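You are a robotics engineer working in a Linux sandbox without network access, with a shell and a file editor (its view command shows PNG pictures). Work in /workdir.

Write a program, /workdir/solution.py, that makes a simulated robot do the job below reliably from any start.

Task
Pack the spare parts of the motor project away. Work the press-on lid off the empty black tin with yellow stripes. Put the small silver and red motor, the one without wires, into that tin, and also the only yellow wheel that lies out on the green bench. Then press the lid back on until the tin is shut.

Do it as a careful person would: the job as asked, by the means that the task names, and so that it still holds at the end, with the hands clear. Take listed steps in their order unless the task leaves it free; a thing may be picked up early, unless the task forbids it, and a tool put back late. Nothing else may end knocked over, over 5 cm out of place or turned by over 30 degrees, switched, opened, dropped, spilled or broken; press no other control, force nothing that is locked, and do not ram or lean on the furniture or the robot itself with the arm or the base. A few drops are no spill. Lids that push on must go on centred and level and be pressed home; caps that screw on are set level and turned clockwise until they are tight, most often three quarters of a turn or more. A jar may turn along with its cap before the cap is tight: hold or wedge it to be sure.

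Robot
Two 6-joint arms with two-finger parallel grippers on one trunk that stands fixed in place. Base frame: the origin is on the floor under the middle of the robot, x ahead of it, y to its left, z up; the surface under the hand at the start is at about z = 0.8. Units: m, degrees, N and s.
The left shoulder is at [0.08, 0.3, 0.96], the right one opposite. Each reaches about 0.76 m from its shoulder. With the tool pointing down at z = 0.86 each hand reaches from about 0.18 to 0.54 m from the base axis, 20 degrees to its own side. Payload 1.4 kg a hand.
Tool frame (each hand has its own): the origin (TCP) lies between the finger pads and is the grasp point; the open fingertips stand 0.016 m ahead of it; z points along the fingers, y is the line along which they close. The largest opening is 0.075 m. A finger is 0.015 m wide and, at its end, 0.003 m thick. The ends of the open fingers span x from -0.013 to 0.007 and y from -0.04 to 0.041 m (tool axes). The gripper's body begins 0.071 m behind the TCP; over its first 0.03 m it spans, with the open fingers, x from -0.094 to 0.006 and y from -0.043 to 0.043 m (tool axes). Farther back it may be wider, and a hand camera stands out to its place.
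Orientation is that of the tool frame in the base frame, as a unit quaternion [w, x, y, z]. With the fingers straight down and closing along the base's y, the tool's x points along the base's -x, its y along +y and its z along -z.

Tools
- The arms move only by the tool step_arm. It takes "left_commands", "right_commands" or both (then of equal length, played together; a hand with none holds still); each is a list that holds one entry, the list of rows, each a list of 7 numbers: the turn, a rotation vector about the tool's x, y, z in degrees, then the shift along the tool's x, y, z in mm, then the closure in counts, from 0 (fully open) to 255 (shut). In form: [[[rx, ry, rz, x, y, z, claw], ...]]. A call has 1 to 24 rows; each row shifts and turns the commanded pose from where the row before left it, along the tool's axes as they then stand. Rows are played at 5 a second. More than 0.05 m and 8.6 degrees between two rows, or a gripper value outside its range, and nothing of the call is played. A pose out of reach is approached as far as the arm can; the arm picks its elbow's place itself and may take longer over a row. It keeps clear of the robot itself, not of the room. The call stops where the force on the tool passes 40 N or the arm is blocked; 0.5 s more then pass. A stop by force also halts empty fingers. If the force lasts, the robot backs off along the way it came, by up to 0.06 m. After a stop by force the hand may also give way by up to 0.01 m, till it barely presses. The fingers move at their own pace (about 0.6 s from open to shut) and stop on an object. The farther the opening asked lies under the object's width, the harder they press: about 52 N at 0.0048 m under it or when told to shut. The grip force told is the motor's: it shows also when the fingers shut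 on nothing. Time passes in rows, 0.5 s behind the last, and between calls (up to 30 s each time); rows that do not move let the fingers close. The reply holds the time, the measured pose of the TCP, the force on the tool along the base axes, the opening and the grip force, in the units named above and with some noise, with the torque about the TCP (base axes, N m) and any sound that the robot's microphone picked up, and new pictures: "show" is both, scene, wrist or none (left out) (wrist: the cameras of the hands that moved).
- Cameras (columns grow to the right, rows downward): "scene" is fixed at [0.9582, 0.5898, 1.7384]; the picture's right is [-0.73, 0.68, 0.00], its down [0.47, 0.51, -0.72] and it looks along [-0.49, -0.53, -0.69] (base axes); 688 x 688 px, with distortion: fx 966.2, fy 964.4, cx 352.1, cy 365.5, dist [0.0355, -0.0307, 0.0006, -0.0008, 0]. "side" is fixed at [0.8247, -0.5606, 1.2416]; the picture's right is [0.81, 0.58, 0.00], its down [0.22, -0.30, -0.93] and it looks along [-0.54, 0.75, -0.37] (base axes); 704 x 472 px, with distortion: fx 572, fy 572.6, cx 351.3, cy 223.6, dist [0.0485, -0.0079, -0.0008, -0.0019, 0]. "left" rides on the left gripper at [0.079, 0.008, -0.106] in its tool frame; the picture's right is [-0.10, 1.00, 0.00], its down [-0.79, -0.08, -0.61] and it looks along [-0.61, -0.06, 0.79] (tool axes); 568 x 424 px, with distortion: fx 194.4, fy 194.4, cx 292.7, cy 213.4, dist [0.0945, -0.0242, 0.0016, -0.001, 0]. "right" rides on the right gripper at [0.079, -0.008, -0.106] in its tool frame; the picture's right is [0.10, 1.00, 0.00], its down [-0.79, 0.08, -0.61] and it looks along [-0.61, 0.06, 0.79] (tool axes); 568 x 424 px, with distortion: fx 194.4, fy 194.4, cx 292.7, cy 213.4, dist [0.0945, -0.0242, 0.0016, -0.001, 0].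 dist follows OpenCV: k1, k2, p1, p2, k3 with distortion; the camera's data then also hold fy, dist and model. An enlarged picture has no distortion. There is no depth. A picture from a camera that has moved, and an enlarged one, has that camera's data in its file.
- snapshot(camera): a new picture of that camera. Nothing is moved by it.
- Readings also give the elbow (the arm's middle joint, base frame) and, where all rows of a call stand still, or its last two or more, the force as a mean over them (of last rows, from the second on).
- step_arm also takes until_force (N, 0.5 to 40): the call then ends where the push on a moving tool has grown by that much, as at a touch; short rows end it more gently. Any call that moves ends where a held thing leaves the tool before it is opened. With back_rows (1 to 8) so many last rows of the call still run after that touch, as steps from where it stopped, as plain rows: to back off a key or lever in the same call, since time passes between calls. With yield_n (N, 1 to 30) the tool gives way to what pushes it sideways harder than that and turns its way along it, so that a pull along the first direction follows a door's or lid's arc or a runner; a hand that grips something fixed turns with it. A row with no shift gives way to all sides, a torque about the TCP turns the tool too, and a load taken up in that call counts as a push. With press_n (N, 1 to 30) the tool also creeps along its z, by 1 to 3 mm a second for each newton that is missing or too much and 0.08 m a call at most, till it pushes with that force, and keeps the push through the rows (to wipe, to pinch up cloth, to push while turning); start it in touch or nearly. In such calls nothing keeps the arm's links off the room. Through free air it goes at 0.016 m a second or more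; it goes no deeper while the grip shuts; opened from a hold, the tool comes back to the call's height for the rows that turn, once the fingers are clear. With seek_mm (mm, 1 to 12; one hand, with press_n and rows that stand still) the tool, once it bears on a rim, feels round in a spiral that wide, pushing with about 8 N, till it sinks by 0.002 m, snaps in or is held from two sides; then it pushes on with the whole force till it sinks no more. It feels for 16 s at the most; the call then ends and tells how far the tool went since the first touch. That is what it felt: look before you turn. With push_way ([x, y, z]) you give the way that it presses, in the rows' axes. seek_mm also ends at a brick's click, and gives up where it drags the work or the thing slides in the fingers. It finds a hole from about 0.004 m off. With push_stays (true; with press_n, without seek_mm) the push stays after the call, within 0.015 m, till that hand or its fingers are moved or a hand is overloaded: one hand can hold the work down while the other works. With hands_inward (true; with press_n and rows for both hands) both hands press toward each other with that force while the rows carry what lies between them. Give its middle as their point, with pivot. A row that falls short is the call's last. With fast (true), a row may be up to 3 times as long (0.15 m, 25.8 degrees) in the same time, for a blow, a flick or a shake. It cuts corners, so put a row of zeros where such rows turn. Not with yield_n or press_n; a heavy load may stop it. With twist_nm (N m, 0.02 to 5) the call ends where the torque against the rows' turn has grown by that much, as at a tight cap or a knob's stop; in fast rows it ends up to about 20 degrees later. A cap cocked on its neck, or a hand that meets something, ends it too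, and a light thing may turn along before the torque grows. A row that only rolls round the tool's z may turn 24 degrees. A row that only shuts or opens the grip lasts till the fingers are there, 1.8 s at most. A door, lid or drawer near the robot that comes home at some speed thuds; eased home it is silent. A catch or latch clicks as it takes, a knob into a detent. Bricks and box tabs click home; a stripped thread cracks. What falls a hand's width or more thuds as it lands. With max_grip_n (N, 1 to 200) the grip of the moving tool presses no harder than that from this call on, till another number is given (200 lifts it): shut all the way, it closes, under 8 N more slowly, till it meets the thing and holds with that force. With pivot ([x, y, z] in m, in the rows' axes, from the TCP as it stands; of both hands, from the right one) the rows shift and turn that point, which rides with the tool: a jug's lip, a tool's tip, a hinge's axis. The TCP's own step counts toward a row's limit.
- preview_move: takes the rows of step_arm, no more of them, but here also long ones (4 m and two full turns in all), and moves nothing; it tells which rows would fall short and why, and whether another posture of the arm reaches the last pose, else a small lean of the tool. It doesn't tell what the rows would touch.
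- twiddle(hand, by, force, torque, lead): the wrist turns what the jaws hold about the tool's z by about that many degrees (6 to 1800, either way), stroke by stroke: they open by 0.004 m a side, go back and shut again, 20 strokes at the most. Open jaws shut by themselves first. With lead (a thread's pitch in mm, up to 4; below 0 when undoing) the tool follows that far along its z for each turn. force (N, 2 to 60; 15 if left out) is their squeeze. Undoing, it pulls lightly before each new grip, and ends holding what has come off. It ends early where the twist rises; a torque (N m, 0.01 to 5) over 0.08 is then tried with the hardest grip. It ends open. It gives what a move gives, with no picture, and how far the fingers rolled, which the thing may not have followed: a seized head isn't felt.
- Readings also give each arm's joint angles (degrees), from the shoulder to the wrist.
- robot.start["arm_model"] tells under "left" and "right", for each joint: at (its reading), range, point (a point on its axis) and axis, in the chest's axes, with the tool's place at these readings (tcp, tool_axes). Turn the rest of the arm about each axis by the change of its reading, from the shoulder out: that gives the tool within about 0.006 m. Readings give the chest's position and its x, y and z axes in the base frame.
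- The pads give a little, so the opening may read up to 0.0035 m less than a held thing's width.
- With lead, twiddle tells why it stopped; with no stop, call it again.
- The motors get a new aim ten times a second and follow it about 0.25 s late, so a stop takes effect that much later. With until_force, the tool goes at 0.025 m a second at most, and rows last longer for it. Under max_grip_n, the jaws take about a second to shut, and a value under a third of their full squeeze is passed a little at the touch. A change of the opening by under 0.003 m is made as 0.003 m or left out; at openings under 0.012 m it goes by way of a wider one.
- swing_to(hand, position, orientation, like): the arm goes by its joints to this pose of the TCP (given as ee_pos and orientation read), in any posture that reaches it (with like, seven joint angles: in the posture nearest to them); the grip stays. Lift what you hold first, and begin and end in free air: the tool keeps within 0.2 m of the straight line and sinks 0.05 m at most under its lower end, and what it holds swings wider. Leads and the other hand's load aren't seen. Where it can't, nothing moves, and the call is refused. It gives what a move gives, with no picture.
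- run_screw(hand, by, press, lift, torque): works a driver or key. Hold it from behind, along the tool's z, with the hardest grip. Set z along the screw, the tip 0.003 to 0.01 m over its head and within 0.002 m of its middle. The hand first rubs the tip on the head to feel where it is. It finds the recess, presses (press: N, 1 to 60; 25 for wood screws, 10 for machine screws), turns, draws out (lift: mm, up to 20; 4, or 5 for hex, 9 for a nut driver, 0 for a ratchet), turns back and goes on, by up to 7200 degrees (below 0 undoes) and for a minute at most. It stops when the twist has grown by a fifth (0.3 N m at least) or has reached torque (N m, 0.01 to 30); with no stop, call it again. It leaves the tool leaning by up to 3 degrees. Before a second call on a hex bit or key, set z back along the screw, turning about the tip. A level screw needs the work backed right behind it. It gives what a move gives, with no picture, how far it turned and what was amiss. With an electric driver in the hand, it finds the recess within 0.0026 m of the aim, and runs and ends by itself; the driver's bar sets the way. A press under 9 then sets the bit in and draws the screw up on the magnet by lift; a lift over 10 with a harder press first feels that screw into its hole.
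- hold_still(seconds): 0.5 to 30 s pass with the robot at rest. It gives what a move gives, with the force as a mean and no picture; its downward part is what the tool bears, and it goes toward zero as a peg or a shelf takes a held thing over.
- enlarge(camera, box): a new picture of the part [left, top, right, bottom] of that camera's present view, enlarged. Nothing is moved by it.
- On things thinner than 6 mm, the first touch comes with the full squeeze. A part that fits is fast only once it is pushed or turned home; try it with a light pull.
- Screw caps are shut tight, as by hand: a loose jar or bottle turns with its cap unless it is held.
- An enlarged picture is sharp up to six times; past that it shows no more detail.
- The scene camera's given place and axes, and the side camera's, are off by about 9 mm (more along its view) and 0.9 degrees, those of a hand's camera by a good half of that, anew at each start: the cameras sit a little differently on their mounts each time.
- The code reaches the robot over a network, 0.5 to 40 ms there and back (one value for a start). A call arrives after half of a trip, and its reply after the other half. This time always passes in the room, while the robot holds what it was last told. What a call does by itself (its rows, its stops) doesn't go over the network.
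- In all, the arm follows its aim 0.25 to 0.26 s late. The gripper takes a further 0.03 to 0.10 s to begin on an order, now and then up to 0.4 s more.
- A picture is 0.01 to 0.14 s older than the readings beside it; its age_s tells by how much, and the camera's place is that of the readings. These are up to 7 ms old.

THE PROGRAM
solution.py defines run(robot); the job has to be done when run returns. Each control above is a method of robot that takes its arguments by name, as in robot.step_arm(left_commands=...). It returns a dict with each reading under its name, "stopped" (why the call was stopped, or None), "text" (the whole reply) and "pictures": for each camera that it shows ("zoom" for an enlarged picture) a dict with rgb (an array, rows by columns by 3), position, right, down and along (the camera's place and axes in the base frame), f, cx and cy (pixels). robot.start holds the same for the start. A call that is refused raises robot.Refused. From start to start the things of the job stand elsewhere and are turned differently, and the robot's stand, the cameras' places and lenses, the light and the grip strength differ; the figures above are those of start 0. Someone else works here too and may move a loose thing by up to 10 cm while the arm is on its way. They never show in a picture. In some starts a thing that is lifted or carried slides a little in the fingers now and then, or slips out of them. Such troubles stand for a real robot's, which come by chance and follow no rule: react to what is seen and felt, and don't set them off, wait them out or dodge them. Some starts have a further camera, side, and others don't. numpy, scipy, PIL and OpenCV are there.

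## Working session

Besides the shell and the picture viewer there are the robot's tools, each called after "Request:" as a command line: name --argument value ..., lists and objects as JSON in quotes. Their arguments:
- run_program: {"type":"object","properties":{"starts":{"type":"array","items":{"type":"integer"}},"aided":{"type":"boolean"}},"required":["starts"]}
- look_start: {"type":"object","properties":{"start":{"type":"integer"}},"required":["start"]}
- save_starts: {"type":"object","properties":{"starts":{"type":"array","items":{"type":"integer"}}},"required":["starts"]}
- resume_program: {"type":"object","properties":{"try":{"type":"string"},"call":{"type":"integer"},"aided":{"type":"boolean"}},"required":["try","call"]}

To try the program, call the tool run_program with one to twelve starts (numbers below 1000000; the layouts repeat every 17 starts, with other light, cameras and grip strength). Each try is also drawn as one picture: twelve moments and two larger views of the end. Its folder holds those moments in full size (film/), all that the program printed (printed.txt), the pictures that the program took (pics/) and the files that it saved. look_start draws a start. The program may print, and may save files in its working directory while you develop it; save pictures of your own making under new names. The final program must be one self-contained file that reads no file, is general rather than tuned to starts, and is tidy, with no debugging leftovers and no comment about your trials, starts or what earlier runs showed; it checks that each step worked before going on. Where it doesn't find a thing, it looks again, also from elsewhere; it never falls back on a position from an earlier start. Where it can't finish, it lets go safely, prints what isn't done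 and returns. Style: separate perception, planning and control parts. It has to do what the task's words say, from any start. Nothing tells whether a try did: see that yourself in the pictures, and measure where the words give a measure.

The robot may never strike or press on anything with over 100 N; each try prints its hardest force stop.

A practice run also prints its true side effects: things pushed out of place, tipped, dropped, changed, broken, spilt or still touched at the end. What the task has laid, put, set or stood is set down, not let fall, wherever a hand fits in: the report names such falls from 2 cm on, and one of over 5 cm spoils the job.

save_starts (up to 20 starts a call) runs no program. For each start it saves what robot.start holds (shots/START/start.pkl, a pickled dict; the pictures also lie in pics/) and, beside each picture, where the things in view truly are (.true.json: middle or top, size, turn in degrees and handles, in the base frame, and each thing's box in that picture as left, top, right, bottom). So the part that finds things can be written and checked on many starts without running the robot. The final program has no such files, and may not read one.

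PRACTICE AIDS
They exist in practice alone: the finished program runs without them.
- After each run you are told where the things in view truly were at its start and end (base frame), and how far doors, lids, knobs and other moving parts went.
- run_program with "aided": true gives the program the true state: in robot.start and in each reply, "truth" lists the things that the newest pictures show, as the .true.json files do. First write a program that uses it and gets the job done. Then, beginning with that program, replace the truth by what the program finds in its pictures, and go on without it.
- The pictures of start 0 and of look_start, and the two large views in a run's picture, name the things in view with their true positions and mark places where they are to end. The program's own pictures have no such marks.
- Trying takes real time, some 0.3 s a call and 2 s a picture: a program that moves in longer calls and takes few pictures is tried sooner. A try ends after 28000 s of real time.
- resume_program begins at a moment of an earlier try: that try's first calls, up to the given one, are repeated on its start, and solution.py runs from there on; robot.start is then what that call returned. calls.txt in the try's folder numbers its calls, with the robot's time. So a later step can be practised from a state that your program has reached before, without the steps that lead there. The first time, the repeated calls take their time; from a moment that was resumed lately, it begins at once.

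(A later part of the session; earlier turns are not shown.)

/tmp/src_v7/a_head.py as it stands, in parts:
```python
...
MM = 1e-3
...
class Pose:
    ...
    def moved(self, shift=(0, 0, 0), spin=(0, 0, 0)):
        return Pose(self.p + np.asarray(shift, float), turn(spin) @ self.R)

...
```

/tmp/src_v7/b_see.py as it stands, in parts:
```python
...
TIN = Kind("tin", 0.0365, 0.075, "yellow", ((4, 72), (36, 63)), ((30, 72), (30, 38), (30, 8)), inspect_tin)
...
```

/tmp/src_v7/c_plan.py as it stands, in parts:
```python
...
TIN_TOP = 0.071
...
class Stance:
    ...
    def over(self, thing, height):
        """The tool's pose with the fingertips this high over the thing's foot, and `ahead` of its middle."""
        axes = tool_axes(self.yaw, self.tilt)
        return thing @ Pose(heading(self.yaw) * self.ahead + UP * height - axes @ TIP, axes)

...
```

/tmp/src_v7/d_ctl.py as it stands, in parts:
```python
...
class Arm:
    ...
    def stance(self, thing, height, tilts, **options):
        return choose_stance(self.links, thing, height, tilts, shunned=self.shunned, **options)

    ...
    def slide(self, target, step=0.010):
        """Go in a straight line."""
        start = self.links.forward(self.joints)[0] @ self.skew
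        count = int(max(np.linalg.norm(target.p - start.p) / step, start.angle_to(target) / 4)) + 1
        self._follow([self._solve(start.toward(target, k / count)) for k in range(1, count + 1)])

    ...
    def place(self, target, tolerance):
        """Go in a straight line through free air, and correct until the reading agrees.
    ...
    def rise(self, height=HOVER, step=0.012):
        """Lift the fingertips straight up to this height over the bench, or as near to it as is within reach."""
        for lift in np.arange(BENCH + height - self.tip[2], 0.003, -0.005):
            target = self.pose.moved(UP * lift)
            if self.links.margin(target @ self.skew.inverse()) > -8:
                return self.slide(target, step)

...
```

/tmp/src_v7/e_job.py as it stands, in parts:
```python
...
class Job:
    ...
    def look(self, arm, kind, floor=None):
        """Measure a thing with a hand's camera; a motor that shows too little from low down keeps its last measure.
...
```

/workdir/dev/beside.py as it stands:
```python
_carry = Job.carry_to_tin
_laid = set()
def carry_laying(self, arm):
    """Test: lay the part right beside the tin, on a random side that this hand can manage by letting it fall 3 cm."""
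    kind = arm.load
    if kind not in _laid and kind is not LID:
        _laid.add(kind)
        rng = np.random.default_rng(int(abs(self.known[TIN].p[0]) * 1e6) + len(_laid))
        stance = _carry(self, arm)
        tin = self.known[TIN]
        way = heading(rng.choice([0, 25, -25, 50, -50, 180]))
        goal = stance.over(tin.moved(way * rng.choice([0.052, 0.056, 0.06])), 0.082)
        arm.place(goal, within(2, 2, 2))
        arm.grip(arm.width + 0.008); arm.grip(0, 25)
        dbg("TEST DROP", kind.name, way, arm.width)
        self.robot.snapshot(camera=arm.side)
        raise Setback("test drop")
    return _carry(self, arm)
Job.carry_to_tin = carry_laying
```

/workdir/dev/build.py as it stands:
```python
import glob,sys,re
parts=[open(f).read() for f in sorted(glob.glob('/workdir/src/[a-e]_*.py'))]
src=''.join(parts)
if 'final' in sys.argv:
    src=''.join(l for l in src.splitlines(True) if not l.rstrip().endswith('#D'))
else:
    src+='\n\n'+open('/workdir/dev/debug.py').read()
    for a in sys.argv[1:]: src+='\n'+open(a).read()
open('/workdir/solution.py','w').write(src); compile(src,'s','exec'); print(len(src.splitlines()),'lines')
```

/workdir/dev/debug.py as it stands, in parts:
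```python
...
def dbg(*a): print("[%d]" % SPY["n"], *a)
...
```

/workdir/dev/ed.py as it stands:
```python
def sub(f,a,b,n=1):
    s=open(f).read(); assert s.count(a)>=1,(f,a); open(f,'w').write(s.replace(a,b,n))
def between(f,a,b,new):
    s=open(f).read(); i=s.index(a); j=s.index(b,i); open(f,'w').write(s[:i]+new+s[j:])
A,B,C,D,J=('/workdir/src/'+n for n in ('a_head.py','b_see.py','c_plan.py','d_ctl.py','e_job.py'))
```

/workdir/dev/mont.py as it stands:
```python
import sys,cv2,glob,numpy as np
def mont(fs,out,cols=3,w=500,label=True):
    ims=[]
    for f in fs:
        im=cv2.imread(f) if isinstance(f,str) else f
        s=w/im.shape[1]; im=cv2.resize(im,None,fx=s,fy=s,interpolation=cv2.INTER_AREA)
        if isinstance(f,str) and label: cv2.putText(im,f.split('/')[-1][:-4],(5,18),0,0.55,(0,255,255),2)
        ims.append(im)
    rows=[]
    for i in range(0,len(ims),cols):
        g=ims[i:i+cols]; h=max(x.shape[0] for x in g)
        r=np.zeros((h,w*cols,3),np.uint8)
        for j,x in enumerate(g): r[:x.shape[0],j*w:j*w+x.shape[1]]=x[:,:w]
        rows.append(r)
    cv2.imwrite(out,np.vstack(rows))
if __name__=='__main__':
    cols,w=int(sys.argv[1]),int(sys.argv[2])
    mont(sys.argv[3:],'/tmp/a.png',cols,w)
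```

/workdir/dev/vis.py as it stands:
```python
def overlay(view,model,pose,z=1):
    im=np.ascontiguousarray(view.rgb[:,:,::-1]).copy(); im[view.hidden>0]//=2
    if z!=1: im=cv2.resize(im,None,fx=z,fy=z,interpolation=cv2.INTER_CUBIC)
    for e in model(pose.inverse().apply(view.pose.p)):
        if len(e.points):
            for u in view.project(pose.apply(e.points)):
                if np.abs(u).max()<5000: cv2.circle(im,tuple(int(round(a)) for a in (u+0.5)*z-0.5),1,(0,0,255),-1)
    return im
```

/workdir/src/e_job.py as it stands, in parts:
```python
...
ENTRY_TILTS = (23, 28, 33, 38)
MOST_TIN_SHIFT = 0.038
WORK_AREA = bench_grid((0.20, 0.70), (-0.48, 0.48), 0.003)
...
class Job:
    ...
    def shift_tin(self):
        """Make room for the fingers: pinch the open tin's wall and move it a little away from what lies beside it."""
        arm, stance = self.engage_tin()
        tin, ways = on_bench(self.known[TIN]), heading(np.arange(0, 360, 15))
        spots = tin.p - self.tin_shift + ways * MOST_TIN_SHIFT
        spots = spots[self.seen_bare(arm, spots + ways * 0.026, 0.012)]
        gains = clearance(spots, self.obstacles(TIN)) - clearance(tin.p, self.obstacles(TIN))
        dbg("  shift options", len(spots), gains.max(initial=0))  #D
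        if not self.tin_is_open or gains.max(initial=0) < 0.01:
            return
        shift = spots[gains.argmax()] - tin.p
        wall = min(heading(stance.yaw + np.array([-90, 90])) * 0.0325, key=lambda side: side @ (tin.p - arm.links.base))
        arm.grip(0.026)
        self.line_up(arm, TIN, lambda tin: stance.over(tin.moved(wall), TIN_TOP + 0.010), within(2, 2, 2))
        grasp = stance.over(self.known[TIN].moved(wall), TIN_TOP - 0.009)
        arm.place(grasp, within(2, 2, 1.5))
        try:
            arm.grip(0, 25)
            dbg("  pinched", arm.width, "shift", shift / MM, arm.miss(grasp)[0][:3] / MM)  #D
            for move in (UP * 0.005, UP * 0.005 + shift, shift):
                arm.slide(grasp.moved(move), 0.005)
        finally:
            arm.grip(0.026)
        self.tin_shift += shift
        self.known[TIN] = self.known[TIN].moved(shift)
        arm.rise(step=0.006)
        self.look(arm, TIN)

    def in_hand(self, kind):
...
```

View /workdir/runs/052_start270/film.png

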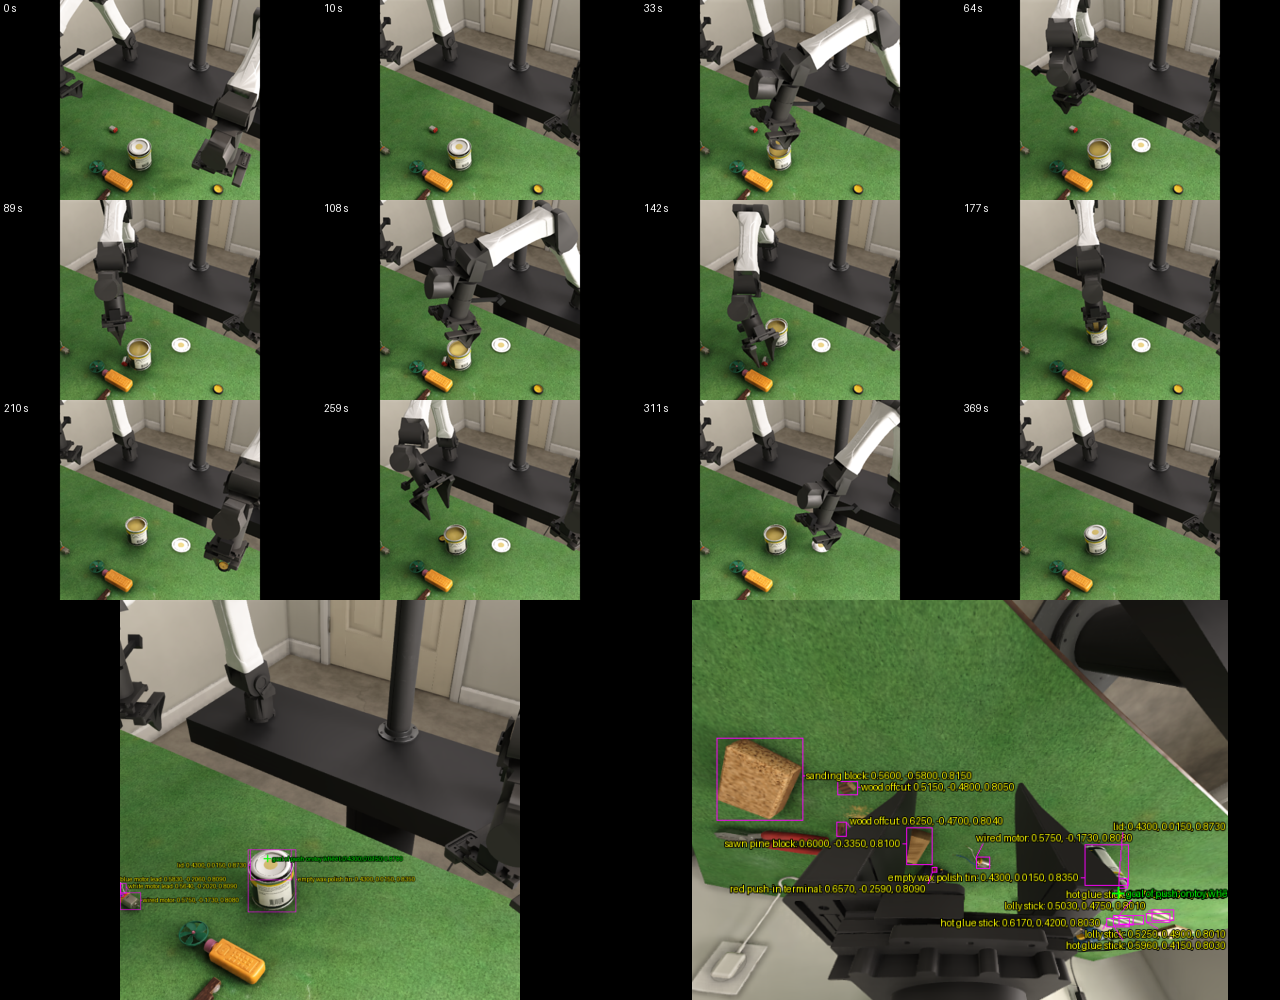

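```bash
cd /workdir && ls runs/052_start270 && grep -rl "tin wax\|tin_wax" --include=*.json --include=*.txt . | head; sed -n '/^\[125\]/,/^\[170\]/p' runs/052_start270/printed.txt | cut -c1-170
```

```text
calls.txt
film
film.png
log.pkl
pics
printed.txt
solution.py
[125]     see tin #52 [435.4  83.2 802.5] lean 0.0 rim 97 band 100 foot 79 flank 95 mouth 100
[125] engage motor right 40 45 0.046 103 [507.56  39.04 800.  ]
[129]     see motor #53 [503.4  28.4 801.2] lean 0.0 cap 52 outline 80
[131]     see tin #55 None None None
[131]   room 0.009959202714593031
[134]     see motor #56 [508.9  34.3 796.5] lean 0.0 cap 50 outline 59
[134]   line_up motor h 55.2 err [ 7.3 -3.8 -5.2] [-0.2 -0.1 -2.2]
[136]     see motor #57 None None None
[138]     see motor #59 None None None
[139]     see motor #60 None None None
[140]     see motor #61 None None None
[140]     kept True
[140]   line_up motor h 23.4 err [ 0.9 -0.7  0.6] [-0.3  0.1 -0.4]
[146]     touch z [ 2.4 -0.8 -2.7 -2.9 -3.1] xy [-0.2 -0. ] [0.1 0.4] eased [ 0.2  0.3 -2.2]
[146]   floor 3.8
[147]     see motor #62 None None None
[149]     see motor #64 None None None
[150]     see motor #65 None None None
[151]     see motor #66 None None None
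[151]     kept True
[151]   at bench motor [-1.5 -0. ]
[152]   gripped motor 0.0173
[153] engage tin right 50 33 0.075 40 [435.37  83.18 800.  ]
[156]     see tin #67 None None None
[158]     see tin #69 None None None
[159]     see tin #70 None None None
[160]     see tin #71 None None None
Setback: the tin is not where it was
[164]     see tin #73 [408.4   9.  800.2] lean 0.5 rim 65 band 91 foot 96 flank 26 mouth 69
[165]     see tin #74 None None None
[166]     see tin #75 None None None
[168]     see tin #77 [392.9  -3.4 816.6] lean 0.6 rim 98 band 100 foot 98 flank 100 mouth 100
[168] engage tin right 40 23 0.075 46 [392.89  -3.37 800.  ]
[170]     see tin #78 [402.1  -7.2 803.5] lean 0.7 rim 94 band 100 foot 95 flank 86 mouth 90
```

```bash
cd /workdir && PYTHONPATH=dev python3 - <<'E'
from ed import *
sub(J,"MOST_TIN_SHIFT = 0.038","MOST_TIN_SHIFT = 0.035")
sub(J,"""        grasp = stance.over(self.known[TIN].moved(wall), TIN_TOP - 0.009)
        arm.place(grasp""","""        above, grasp = arm.pose, stance.over(self.known[TIN].moved(wall), TIN_TOP - 0.009)
        arm.place(grasp""")
sub(J,"""        self.known[TIN] = self.known[TIN].moved(shift)
        arm.rise(step=0.006)
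        self.look(arm, TIN)
""","""        expected = self.known[TIN] = self.known[TIN].moved(shift)
        arm.slide(above.moved(shift), 0.006)
        self.tin_shift += (self.look(arm, TIN).p - expected.p) * [1, 1, 0]
        dbg("  shift so far", self.tin_shift / MM)  #D
        arm.rise()
""")
E
python3 dev/build.py dev/beside.py
```

```text
1765 lines
```

Request:
run_program --starts '[265,270,273,274,275]'

```text
start 265: the program ran to its end; ended at 300 s after 313 calls; force stops 0; side effects: none; picture: runs/053_start265/film.png
truly, at the start (base frame, m): empty wax polish tin middle [0.45, 0.126, 0.835], turned -172.0 degrees; spare motor middle [0.515, -0.102, 0.808], turned -90.0 degrees; push-on toy wheel middle [0.531, 0.239, 0.803], turned -97.0 degrees; lid middle [0.45, 0.126, 0.873], turned -172.0 degrees; red spare motor shaft middle [0.515, -0.121, 0.807], turned to 0.0 degrees (shut 0.0, open 360.0); lolly stick middle [0.603, 0.475, 0.801], turned -92.0 degrees; white motor lead middle [0.664, -0.202, 0.809]; lolly stick middle [0.625, 0.49, 0.801], turned -87.0 degrees; wired motor middle [0.675, -0.173, 0.808], turned 90.0 degrees; sawn pine block middle [0.7, -0.335, 0.81], turned 5.0 degrees; hot glue stick middle [0.679, 0.431, 0.803], turned -171.0 degrees; hot glue stick middle [0.696, 0.415, 0.803], turned 177.0 degrees; hot glue stick middle [0.717, 0.42, 0.803], turned 4.0 degrees; red push-in terminal middle [0.757, -0.259, 0.809], turned to 0.0 degrees (shut 0.0, open 90.0); black push-in terminal middle [0.757, -0.241, 0.809], turned to 0.0 degrees (shut 0.0, open 90.0); toy phone bottle middle [0.668, 0.047, 0.81], turned 87.0 degrees
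truly, at the end (base frame, m): empty wax polish tin middle [0.415, 0.131, 0.835], turned -168.0 degrees; lid middle [0.415, 0.131, 0.873], turned -178.0 degrees; lolly stick middle [0.603, 0.475, 0.801], turned -92.0 degrees; wood offcut middle [0.615, -0.48, 0.805], turned -35.0 degrees; lolly stick middle [0.625, 0.49, 0.801], turned -87.0 degrees; hot glue stick middle [0.679, 0.431, 0.803], turned -171.0 degrees; sawn pine block middle [0.7, -0.335, 0.81], turned 5.0 degrees; hot glue stick middle [0.696, 0.415, 0.803], turned 177.0 degrees; sanding block middle [0.66, -0.58, 0.815], turned -10.0 degrees; hot glue stick middle [0.717, 0.42, 0.803], turned 4.0 degrees; wired motor middle [0.675, -0.173, 0.808], turned 90.0 degrees
truly, parts that move: red spare motor shaft turns from 0 (shut) to 360 (open) degrees: 0 at the start, 0 to 0.2 on the way, 0.2 at the end; red push-in terminal turns from 0 (shut) to 90 (open) degrees: 0 at the start, 0 to 0 on the way, 0 at the end; black push-in terminal turns from 0 (shut) to 90 (open) degrees: 0 at the start, 0 to 0 on the way, 0 at the end; pinwheel pin turns from 0 (shut) to 360 (open) degrees: 0 at the start, 0 to 0 on the way, 0 at the end; battery box switch slides from 0 (shut) to 8 (open) mm: -0 at the start, -0 to -0 on the way, -0 at the end; wired motor shaft turns from 0 (shut) to 360 (open) degrees: 0 at the start, 0 to 0 on the way, 0 at the end; glue gun trigger slides from 0 (shut) to 12 (open) mm: -0 at the start, -0 to -0 on the way, -0 at the end
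oot 83 flank 89 dot 100
[291]   seat offset [ 0.18 -0.23  3.99]
[294]     see tin #97 [410.4 124.7 811.2] lean 0.0 rim 88 band 100 foot 76 flank 89 dot 100
[294]   lid offset [ 0.06 -0.22  0.83]
[305]   press 5 [-0.82  0.66 73.99]
[306]   press 12 [-1.99  0.54 71.76]
[307]     heard snap
[307]   press 18 [-2.99  1.47 69.23]
[311]     see tin #98 [411.2 127.  810.8] lean 0.1 rim 95 band 100 foot 81 flank 89 lid 100 dot 100
[311]   lid offset [ 0.12 -0.09 -0.16]
[311] DONE pressing the lid on
The parts are packed and the tin is shut.
calls 313 t 300.4 looks 70 place: n 29 iters 0.7 unsettled 0
.........................................................................................................................................................................................................................................................................................................................................................................................................................................................................................................................................................................................................................................................................................................................................................................................................................................................................................................................................................................................................................................................................................................................................................................................................................................................................................................................................................................................................................................................................................................................................................................................................................................................................................................................................................................................................................................................................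...................................................................................................

start 270: the program ran to its end; ended at 398 s after 386 calls; force stops 0; side effects: none; picture: runs/053_start270/film.png
truly, at the start (base frame, m): empty wax polish tin middle [0.471, 0.061, 0.835], turned 35.0 degrees; spare motor middle [0.415, -0.102, 0.808], turned -90.0 degrees; push-on toy wheel middle [0.43, 0.313, 0.803], turned -123.0 degrees; wood offcut middle [0.53, -0.39, 0.805], turned -75.0 degrees; white motor lead middle [0.564, -0.202, 0.809]; sawn pine block middle [0.6, -0.335, 0.81], turned 5.0 degrees; lolly stick middle [0.503, 0.475, 0.801], turned -92.0 degrees; blue motor lead middle [0.583, -0.206, 0.809]; wood offcut middle [0.515, -0.48, 0.805], turned -35.0 degrees; wired motor middle [0.575, -0.173, 0.808], turned 90.0 degrees; hot glue stick middle [0.579, 0.431, 0.803], turned -171.0 degrees; lolly stick middle [0.525, 0.49, 0.801], turned -87.0 degrees; hot glue stick middle [0.596, 0.415, 0.803], turned 177.0 degrees; lid middle [0.471, 0.061, 0.873], turned 35.0 degrees; hot glue stick middle [0.617, 0.42, 0.803], turned 4.0 degrees; red push-in terminal middle [0.657, -0.259, 0.809], turned to 0.0 degrees (shut 0.0, open 90.0)
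truly, at the end (base frame, m): empty wax polish tin middle [0.449, 0.085, 0.835], turned 44.0 degrees; wood offcut middle [0.53, -0.39, 0.805], turned -75.0 degrees; lolly stick middle [0.503, 0.475, 0.801], turned -92.0 degrees; wood offcut middle [0.515, -0.48, 0.805], turned -35.0 degrees; lolly stick middle [0.525, 0.49, 0.801], turned -87.0 degrees; hot glue stick middle [0.579, 0.431, 0.803], turned -171.0 degrees; sawn pine block middle [0.6, -0.335, 0.81], turned 5.0 degrees; hot glue stick middle [0.596, 0.415, 0.803], turned 177.0 degrees; lid middle [0.449, 0.085, 0.873], turned 31.0 degrees; white motor lead middle [0.564, -0.202, 0.809]; hot glue stick middle [0.617, 0.42, 0.803], turned 4.0 degrees; blue motor lead middle [0.583, -0.206, 0.809]; sanding block middle [0.56, -0.58, 0.815], turned -10.0 degrees; wood offcut middle [0.625, -0.47, 0.804], turned 5.0 degrees; wired motor middle [0.575, -0.173, 0.808], turned 90.0 degrees; red push-in terminal middle [0.657, -0.259, 0.809], turned to 0.0 degrees (shut 0.0, open 90.0)
truly, parts that move: red push-in terminal turns from 0 (shut) to 90 (open) degrees: 0 at the start, 0 to 0 on the way, 0 at the end; black push-in terminal turns from 0 (shut) to 90 (open) degrees: 0 at the start, 0 to 0 on the way, 0 at the end; battery box switch slides from 0 (shut) to 8 (open) mm: -0 at the start, -0 to -0 on the way, -0 at the end; red spare motor shaft turns from 0 (shut) to 360 (open) degrees: 0 at the start, 0 to 0 on the way, 0 at the end; pinwheel pin turns from 0 (shut) to 360 (open) degrees: 0 at the start, 0 to 0 on the way, 0 at the end; wired motor shaft turns from 0 (shut) to 360 (open) degrees: 0 at the start, 0 to 0 on the way, 0 at the end
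6 flank 100 dot 100
[370]   seat offset [-0.02 -0.43  2.67]
[373]     see tin #147 [449.6  84.5 802.9] lean 0.0 rim 94 band 100 foot 83 flank 100 dot 100
[373]   lid offset [-0.15 -0.29  1.18]
[378]   press 5 [ 2.03 -2.27 74.88]
[379]   press 12 [ 1.36 -1.69 73.17]
[380]     heard snap
[380]   press 18 [ 0.41 -1.54 71.84]
[384]     see tin #148 [450.1  85.7 802.7] lean 0.1 rim 94 band 100 foot 76 flank 100 lid 24 dot 100
[384]   lid offset [ 0.3  -0.18 -0.38]
[384] DONE pressing the lid on
The parts are packed and the tin is shut.
calls 386 t 397.6 looks 105 place: n 36 iters 0.7 unsettled 0
.........................................................................................................................................................................................................................................................................................................................................................................................................................................................................................................................................................................................................................................................................................................................................................................................................................................................................................................................................................................................................................................................................................................................................................................................................................................................................................................................................................................................................................................................................................................................................................................................................................................................................................................................................................................................................................................................................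...................................................................................................

start 273: the program ran to its end; ended at 477 s after 504 calls; force stops 0; side effects: none; picture: runs/053_start273/film.png
truly, at the start (base frame, m): empty wax polish tin middle [0.416, -0.048, 0.835], turned 78.0 degrees; spare motor middle [0.515, -0.102, 0.808], turned -90.0 degrees; push-on toy wheel middle [0.561, 0.326, 0.803], turned 132.0 degrees; lid middle [0.416, -0.048, 0.873], turned 78.0 degrees; wood offcut middle [0.63, -0.39, 0.805], turned -75.0 degrees; lolly stick middle [0.603, 0.475, 0.801], turned -92.0 degrees; white motor lead middle [0.664, -0.202, 0.809]; wood offcut middle [0.615, -0.48, 0.805], turned -35.0 degrees; blue motor lead middle [0.683, -0.206, 0.809]; lolly stick middle [0.625, 0.49, 0.801], turned -87.0 degrees; sawn pine block middle [0.7, -0.335, 0.81], turned 5.0 degrees; wired motor middle [0.675, -0.173, 0.808], turned 90.0 degrees; hot glue stick middle [0.679, 0.431, 0.803], turned -171.0 degrees; hot glue stick middle [0.696, 0.415, 0.803], turned 177.0 degrees; hot glue stick middle [0.717, 0.42, 0.803], turned 4.0 degrees; red push-in terminal middle [0.757, -0.259, 0.809], turned to 0.0 degrees (shut 0.0, open 90.0)
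truly, at the end (base frame, m): empty wax polish tin middle [0.409, -0.023, 0.835], turned 60.0 degrees; lolly stick middle [0.603, 0.475, 0.801], turned -92.0 degrees; wood offcut middle [0.63, -0.39, 0.805], turned -75.0 degrees; wood offcut middle [0.615, -0.48, 0.805], turned -35.0 degrees; lolly stick middle [0.625, 0.49, 0.801], turned -87.0 degrees; lid middle [0.409, -0.023, 0.873], turned 74.0 degrees; hot glue stick middle [0.679, 0.431, 0.803], turned -171.0 degrees; sawn pine block middle [0.7, -0.335, 0.81], turned 5.0 degrees; hot glue stick middle [0.696, 0.415, 0.803], turned 177.0 degrees; sanding block middle [0.66, -0.58, 0.815], turned -10.0 degrees; hot glue stick middle [0.717, 0.42, 0.803], turned 4.0 degrees; wired motor middle [0.675, -0.173, 0.808], turned 90.0 degrees; wood offcut middle [0.725, -0.47, 0.804], turned 5.0 degrees
truly, parts that move: red push-in terminal turns from 0 (shut) to 90 (open) degrees: 0 at the start, 0 to 0 on the way, 0 at the end; black push-in terminal turns from 0 (shut) to 90 (open) degrees: 0 at the start, 0 to 0 on the way, 0 at the end; battery box switch slides from 0 (shut) to 8 (open) mm: -0 at the start, -0 to -0 on the way, -0 at the end; red spare motor shaft turns from 0 (shut) to 360 (open) degrees: 0 at the start, 0 to 0 on the way, -0 at the end; wired motor shaft turns from 0 (shut) to 360 (open) degrees: 0 at the start, 0 to 0 on the way, 0 at the end; pinwheel pin turns from 0 (shut) to 360 (open) degrees: 0 at the start, 0 to 0 on the way, 0 at the end; glue gun trigger slides from 0 (shut) to 12 (open) mm: -0 at the start, -0 to -0 on the way, -0 at the end
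oot 100 flank 24 dot 100
[477]   seat offset [0.15 0.01 4.36]
[480]     see tin #232 [408.7 -22.5 804.5] lean 0.3 rim 100 band 100 foot 98 flank 30 dot 100
[480]   lid offset [0.2  0.06 1.48]
[496]   press 5 [ 0.71  2.02 75.88]
[497]   press 12 [ 0.04  1.86 74.44]
[498]     heard snap
[498]   press 18 [-0.93  1.57 72.4 ]
[502]     see tin #233 [408.7 -23.3 805.2] lean 0.1 rim 100 band 100 foot 98 flank 34 lid 100 dot 100
[502]   lid offset [ 0.05 -0.1   0.14]
[502] DONE pressing the lid on
The parts are packed and the tin is shut.
calls 504 t 477.1 looks 170 place: n 37 iters 0.7 unsettled 1
.........................................................................................................................................................................................................................................................................................................................................................................................................................................................................................................................................................................................................................................................................................................................................................................................................................................................................................................................................................................................................................................................................................................................................................................................................................................................................................................................................................................................................................................................................................................................................................................................................................................................................................................................................................................................................................................................................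...................................................................................................

start 274: the program ran to its end; ended at 306 s after 306 calls; force stops 0; side effects: none; picture: runs/053_start274/film.png
truly, at the start (base frame, m): empty wax polish tin middle [0.468, 0.175, 0.835], turned -108.0 degrees; spare motor middle [0.465, -0.102, 0.808], turned -90.0 degrees; push-on toy wheel middle [0.386, 0.205, 0.803], turned -153.0 degrees; lid middle [0.468, 0.175, 0.873], turned -108.0 degrees; wood offcut middle [0.58, -0.39, 0.805], turned -75.0 degrees; white motor lead middle [0.614, -0.202, 0.809]; lolly stick middle [0.553, 0.475, 0.801], turned -92.0 degrees; sawn pine block middle [0.65, -0.335, 0.81], turned 5.0 degrees; wired motor middle [0.625, -0.173, 0.808], turned 90.0 degrees; lolly stick middle [0.575, 0.49, 0.801], turned -87.0 degrees; hot glue stick middle [0.629, 0.431, 0.803], turned -171.0 degrees; hot glue stick middle [0.646, 0.415, 0.803], turned 177.0 degrees; hot glue stick middle [0.667, 0.42, 0.803], turned 4.0 degrees; red push-in terminal middle [0.707, -0.259, 0.809], turned to 0.0 degrees (shut 0.0, open 90.0); black push-in terminal middle [0.707, -0.241, 0.809], turned to 0.0 degrees (shut 0.0, open 90.0); toy phone bottle middle [0.618, 0.047, 0.81], turned 87.0 degrees
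truly, at the end (base frame, m): empty wax polish tin middle [0.434, 0.192, 0.835], turned -103.0 degrees; lid middle [0.434, 0.192, 0.873], turned -79.0 degrees; lolly stick middle [0.553, 0.475, 0.801], turned -92.0 degrees; wood offcut middle [0.565, -0.48, 0.805], turned -35.0 degrees; lolly stick middle [0.575, 0.49, 0.801], turned -87.0 degrees; hot glue stick middle [0.629, 0.431, 0.803], turned -171.0 degrees; hot glue stick middle [0.646, 0.415, 0.803], turned 177.0 degrees; sawn pine block middle [0.65, -0.335, 0.81], turned 5.0 degrees; hot glue stick middle [0.667, 0.42, 0.803], turned 4.0 degrees; sanding block middle [0.61, -0.58, 0.815], turned -10.0 degrees; wired motor middle [0.625, -0.173, 0.808], turned 90.0 degrees; wood offcut middle [0.675, -0.47, 0.804], turned 5.0 degrees; red push-in terminal middle [0.707, -0.259, 0.809], turned to 0.0 degrees (shut 0.0, open 90.0); plywood base board middle [0.61, 0.65, 0.804], turned -86.0 degrees; black push-in terminal middle [0.707, -0.241, 0.809], turned to 0.0 degrees (shut 0.0, open 90.0)
truly, parts that move: red push-in terminal turns from 0 (shut) to 90 (open) degrees: 0 at the start, 0 to 0 on the way, 0 at the end; black push-in terminal turns from 0 (shut) to 90 (open) degrees: 0 at the start, 0 to 0 on the way, 0 at the end; battery box switch slides from 0 (shut) to 8 (open) mm: -0 at the start, -0 to -0 on the way, -0 at the end; red spare motor shaft turns from 0 (shut) to 360 (open) degrees: 0 at the start, 0 to 17.2 on the way, 17.1 at the end; pinwheel pin turns from 0 (shut) to 360 (open) degrees: 0 at the start, 0 to 0 on the way, 0 at the end
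 93 flank 79 dot 100
[289]   seat offset [-0.29 -0.35  2.68]
[292]     see tin #102 [432.2 191.5 803.1] lean 0.0 rim 100 band 100 foot 95 flank 80 dot 100
[292]   lid offset [-0.12 -0.38  1.47]
[298]   press 5 [ 2.54  0.2  75.52]
[299]   press 12 [ 1.48  0.56 73.7 ]
[300]     heard snap
[300]   press 18 [ 0.82  2.29 71.97]
[304]     see tin #103 [432.1 190.2 803.5] lean 0.0 rim 100 band 100 foot 91 flank 80 lid 65 dot 100
[304]   lid offset [ 0.19 -0.06 -0.1 ]
[304] DONE pressing the lid on
The parts are packed and the tin is shut.
calls 306 t 305.9 looks 72 place: n 31 iters 0.7 unsettled 0
.........................................................................................................................................................................................................................................................................................................................................................................................................................................................................................................................................................................................................................................................................................................................................................................................................................................................................................................................................................................................................................................................................................................................................................................................................................................................................................................................................................................................................................................................................................................................................................................................................................................................................................................................................................................................................................................................................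...................................................................................................

start 275: the program ran to its end; ended at 424 s after 529 calls; force stops 0; side effects: none; picture: runs/053_start275/film.png
truly, at the start (base frame, m): empty wax polish tin middle [0.398, 0.161, 0.835], turned 42.0 degrees; spare motor middle [0.415, -0.102, 0.808], turned -90.0 degrees; push-on toy wheel middle [0.464, 0.305, 0.803], turned -139.0 degrees; lid middle [0.398, 0.161, 0.873], turned 42.0 degrees; white motor lead middle [0.564, -0.202, 0.809]; sawn pine block middle [0.6, -0.335, 0.81], turned 5.0 degrees; lolly stick middle [0.503, 0.475, 0.801], turned -92.0 degrees; wood offcut middle [0.515, -0.48, 0.805], turned -35.0 degrees; wired motor middle [0.575, -0.173, 0.808], turned 90.0 degrees; hot glue stick middle [0.579, 0.431, 0.803], turned -171.0 degrees; lolly stick middle [0.525, 0.49, 0.801], turned -87.0 degrees; hot glue stick middle [0.596, 0.415, 0.803], turned 177.0 degrees; hot glue stick middle [0.617, 0.42, 0.803], turned 4.0 degrees; red push-in terminal middle [0.657, -0.259, 0.809], turned to 0.0 degrees (shut 0.0, open 90.0); black push-in terminal middle [0.657, -0.241, 0.809], turned to 0.0 degrees (shut 0.0, open 90.0); battery box switch middle [0.676, -0.25, 0.83], slid to -0.0 (shut 0.0, open 0.008)
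truly, at the end (base frame, m): empty wax polish tin middle [0.376, 0.141, 0.835], turned 51.0 degrees; spare motor middle [0.424, 0.125, 0.81], turned 136.0 degrees; lid middle [0.376, 0.141, 0.873], turned -5.0 degrees; wood offcut middle [0.53, -0.39, 0.805], turned -75.0 degrees; lolly stick middle [0.503, 0.475, 0.801], turned -92.0 degrees; wood offcut middle [0.515, -0.48, 0.805], turned -35.0 degrees; lolly stick middle [0.525, 0.49, 0.801], turned -87.0 degrees; hot glue stick middle [0.579, 0.431, 0.803], turned -171.0 degrees; sawn pine block middle [0.6, -0.335, 0.81], turned 5.0 degrees; red spare motor shaft middle [0.411, 0.111, 0.81], turned to -0.0 degrees (shut 0.0, open 360.0); hot glue stick middle [0.596, 0.415, 0.803], turned 177.0 degrees; white motor lead middle [0.564, -0.202, 0.809]; hot glue stick middle [0.617, 0.42, 0.803], turned 4.0 degrees; sanding block middle [0.56, -0.58, 0.815], turned -10.0 degrees; wood offcut middle [0.625, -0.47, 0.804], turned 5.0 degrees; wired motor middle [0.575, -0.173, 0.808], turned 90.0 degrees
truly, parts that move: red push-in terminal turns from 0 (shut) to 90 (open) degrees: 0 at the start, 0 to 0 on the way, 0 at the end; black push-in terminal turns from 0 (shut) to 90 (open) degrees: 0 at the start, 0 to 0 on the way, 0 at the end; battery box switch slides from 0 (shut) to 8 (open) mm: -0 at the start, -0 to -0 on the way, -0 at the end; red spare motor shaft turns from 0 (shut) to 360 (open) degrees: 0 at the start, 0 to 0 on the way, -0 at the end; pinwheel pin turns from 0 (shut) to 360 (open) degrees: 0 at the start, 0 to 0 on the way, 0 at the end; wired motor shaft turns from 0 (shut) to 360 (open) degrees: 0 at the start, 0 to 0 on the way, 0 at the end; glue gun trigger slides from 0 (shut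) to 12 (open) mm: -0 at the start, -0 to -0 on the way, -0 at the end
6 137.  802.1] lean 0.1 rim 100 band 94 foot 100 flank 76 dot 100
[509]   seat offset [-0.3   0.5   4.21]
[512]     see tin #314 [373.2 137.4 803. ] lean 0.2 rim 100 band 97 foot 100 flank 72 dot 100
[512]   lid offset [0.69 0.25 0.71]
[521]   press 5 [ 1.77  3.38 76.48]
[522]     heard snap
[522]   press 12 [ 0.9   2.87 73.6 ]
[526]     see tin #315 [373.7 135.9 803.3] lean 0.1 rim 100 band 100 foot 100 flank 62 dot 100
[526]   lid offset [ 0.58  0.66 -0.67]
[526] DONE pressing the lid on
The parts are packed and the tin is shut.
calls 529 t 423.5 looks 231 place: n 25 iters 0.7 unsettled 0
..................................................................................................................................................................................................................................................................................................................................................................................................................................................................................................................................................................................................................................................................................................................................................................................................................................................................................................................................................................................................................................................................................................................................................................................................................................................................................................................................................................................................................................................................................................................................................................................................................................................................................................................................................................................................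..........................................................................................................................................................................
```

```bash
cd /workdir && grep -vE "None None None|line_up" runs/053_start275/printed.txt | cut -c1-150 | sed -n '/DONE taking/,/DONE putting the motor/p' | head -120; cat dev/lib.py | head -80
```

```text
[58] DONE taking the lid off
[58] engage motor right 0 10 0.046 181 [403.72 -93.7  800.  ]
[62]     see motor #23 [ 409.9 -107.2  801. ] lean 0.0 cap 81 outline 90
[62]   room 0.09517744000610404
[65]     see motor #24 [ 412.2 -107.1  798.4] lean 0.0 cap 81 outline 89
[68]     see motor #25 [ 412.9 -105.8  797.6] lean 0.0 cap 85 outline 87
[74]     touch z [-0.9 -2.8 -3.8 -3.9 -4.1] xy [-1.1  0.5] [-0.9 -0.1] eased [-0.8 -0.9 -3.3]
[74]   floor 2.7
[75]     see motor #26 [ 413.1 -106.1  799.1] lean 0.0 cap 71 outline 84
[75]   at bench motor [-0.6 -1.1]
[76]   gripped motor 0.019
[77] engage tin right 50 38 0.075 37 [396.27 159.38 800.  ]
[80]     see tin #27 [392.4 157.6 802.3] lean 1.7 rim 93 band 100 foot 96 flank 71 mouth 100
[85] TEST DROP motor [ 0.64 -0.77  0.  ] 0.0
Setback: test drop
[96]     see tin #34 [376.  162.3 812.7] lean 0.5 rim 60 band 59 foot 45 flank 46 mouth 61
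[100]     see tin #38 [376.9 175.  804.9] lean 2.2 rim 100 band 81 foot 55 flank 100 mouth 100
[102]     see motor #40 [413.7 137.5 803.3] lean 0.0 cap 69 outline 67
[105]     see motor #43 [ 720.8 -508.2  800. ] lean 0.0 cap 41 outline 56
[113]     see motor #51 [589.6  34.7 823.9] lean 0.0 cap 30 outline 69
[115]     see motor #53 [426.6 125.9 800. ] lean 0.0 cap 51 outline 63
[120]     see motor #55 [413.4 137.7 802.5] lean 0.0 cap 69 outline 66
[124]     see motor #59 [ 718.9 -508.2  800.4] lean 0.0 cap 38 outline 56
[134]     see motor #67 [413.6 137.2 803.3] lean 0.0 cap 68 outline 67
[139]     see motor #72 [ 721.4 -508.5  800.7] lean 0.0 cap 42 outline 55
[144]     see motor #77 [ 682.4 -326.2  829.6] lean 0.0 cap 52 outline 72
[148]     see motor #79 [415.1 136.3 805.7] lean 0.0 cap 69 outline 66
[153]     see motor #84 [ 719.9 -507.8  800.4] lean 0.0 cap 40 outline 56
[158]     see motor #89 [625.7  61.4 816.8] lean 0.0 cap 30 outline 63
[162]     see motor #91 [415.2 136.3 805.7] lean 0.0 cap 69 outline 66
[166]     see motor #95 [ 720.8 -509.9  799.3] lean 0.0 cap 37 outline 56
[171]     see motor #100 [ 714.6 -349.8  807.3] lean 0.0 cap 43 outline 59
[176]     see motor #103 [413.9 137.3 803.3] lean 0.0 cap 69 outline 66
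[180]     see motor #107 [ 721.7 -508.3  800. ] lean 0.0 cap 42 outline 56
[190]     see motor #115 [412.5 138.5 800.8] lean 0.0 cap 69 outline 66
[200]     see motor #125 [ 681.3 -332.7  825.6] lean 0.0 cap 55 outline 73
[204]     see motor #127 [414.3 137.  804.1] lean 0.0 cap 69 outline 66
[209]     see motor #132 [ 720.9 -510.   799.3] lean 0.0 cap 38 outline 56
[212]     see motor #135 [ 667.2 -506.1  799.4] lean 0.0 cap 45 outline 66
[218]     see motor #139 [412.5 138.5 800.8] lean 0.0 cap 68 outline 66
[223]     see motor #144 [ 724.5 -510.2  799.3] lean 0.0 cap 44 outline 56
[227]     see motor #148 [ 665.7 -506.5  801.1] lean 0.0 cap 52 outline 72
Setback: the motor is nowhere to be seen
[234]     see tin #151 [404.1 158.9 829.8] lean 0.6 rim 100 band 100 foot 76 flank 98 mouth 100
[236]     see motor #153 [412.9 138.1 801.6] lean 0.0 cap 68 outline 66
[240]     see motor #157 [ 720.1 -508.7  799.6] lean 0.0 cap 38 outline 56
[243]     see motor #160 [ 631.9 -449.3  798.3] lean 0.0 cap 42 outline 62
[244]     see motor #161 [ 595.6 -454.9  804.1] lean 0.0 cap 44 outline 61
[245]     see motor #162 [ 627.2 -438.4  801.9] lean 0.0 cap 41 outline 61
[247]     see motor #164 [ 704.4 -496.2  800. ] lean 0.0 cap 44 outline 75
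[248]     see motor #165 [ 668.5 -507.7  800. ] lean 0.0 cap 59 outline 69
[253]     see motor #168 [416.1 135.6 807.4] lean 0.0 cap 69 outline 66
[257]     see motor #172 [ 723.  -511.9  798.2] lean 0.0 cap 38 outline 56
[267]     see motor #180 [413.8 137.4 803.3] lean 0.0 cap 69 outline 66
[272]     see motor #185 [ 719.2 -507.2  800.7] lean 0.0 cap 41 outline 56
[277]     see motor #190 [ 668.6 -321.9  837.7] lean 0.0 cap 52 outline 70
[281]     see motor #192 [415.7 135.8 806.5] lean 0.0 cap 69 outline 67
[286]     see motor #197 [ 718.1 -507.6  800.7] lean 0.0 cap 38 outline 56
[295]     see motor #204 [412.2 138.7 800. ] lean 0.0 cap 68 outline 67
[300]     see motor #209 [ 703.4 -494.2  808.1] lean 0.0 cap 39 outline 56
[304]     see motor #213 [ 706.1 -348.9  812.5] lean 0.0 cap 45 outline 60
[309]     see motor #216 [412.8 138.6 800.8] lean 0.0 cap 68 outline 66
[313]     see motor #220 [ 713.6 -502.1  803.5] lean 0.0 cap 41 outline 56
[323]     see motor #228 [415.  136.1 805.7] lean 0.0 cap 68 outline 67
[333]     see motor #238 [ 679.5 -332.5  825.9] lean 0.0 cap 54 outline 73
[337]     see motor #240 [414.3 137.  804.1] lean 0.0 cap 69 outline 66
[342]     see motor #245 [ 720.5 -509.4  799.6] lean 0.0 cap 38 outline 56
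[345]     see motor #248 [ 662.8 -494.4  801.7] lean 0.0 cap 44 outline 64
[351]     see motor #252 [415.7 135.8 806.5] lean 0.0 cap 69 outline 66
[355]     see motor #256 [ 724.4 -510.3  798.6] lean 0.0 cap 43 outline 57
The motor left the hand at the tin and is not on the bench; it is taken to be inside.
[360] DONE putting the motor in
import sys,glob,json,pickle,os
sys.path.insert(0,'/workdir/dev')
from mont import mont
for _f in sorted(glob.glob('/workdir/src/[a-e]_*.py')): exec(compile(open(_f).read(),_f,'exec'))
exec(open('/workdir/dev/vis.py').read())
np.set_printoptions(precision=3,suppress=True,linewidth=180)
def loadcam(f):
    c=json.load(open(f[:-4]+'.json')); c={k:(np.array(v) if isinstance(v,list) else v) for k,v in c.items()}
    c['rgb']=cv2.imread(f)[:,:,::-1].copy(); return c
def truths(s):
    T={}
    for f in glob.glob(f'/workdir/shots/{s}/pics/000_*.true.json'):
        for t in json.load(open(f))['things']: T.setdefault(t['name'],t)
    return T
NAMES={'tin':'empty wax polish tin','motor':'spare motor','wheel':'push-on toy wheel','lid':'lid'}
def picfile(run,k):
    return sorted((f for f in glob.glob(f'/workdir/runs/{run}/pics/*.png') if not os.path.basename(f).startswith('000_')),key=lambda f:int(os.path.basename(f).split('_')[0]))[k-1]
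def logview(run,e):
    v=View(loadcam(picfile(run,e['pic'])),Pose(*e['cam'])); v.hidden=np.unpackbits(e['hidden'])[:v.hidden.size].reshape(v.hidden.shape).copy(); return v
def loadlog(run): return pickle.load(open(f'/workdir/runs/{run}/log.pkl','rb'))
KINDS={'tin':TIN,'lid':LID,'wheel':WHEEL,'motor':MOTOR}
def draw_motor(v,pose):
    im=v.rgb[:,:,::-1].copy()
    for P,c in ((MOTOR_CAP,(255,255,0)),(MOTOR_CAN,(255,0,255)),(MOTOR_ROOF,(0,255,255)),(MOTOR_NOSE[0],(0,255,255)),(MOTOR_NOSE[1],(0,255,255))):
        cv2.polylines(im,[cv2.convexHull(v.project(pose.apply(P)).astype(np.int32))],True,c,1)
    return im
```

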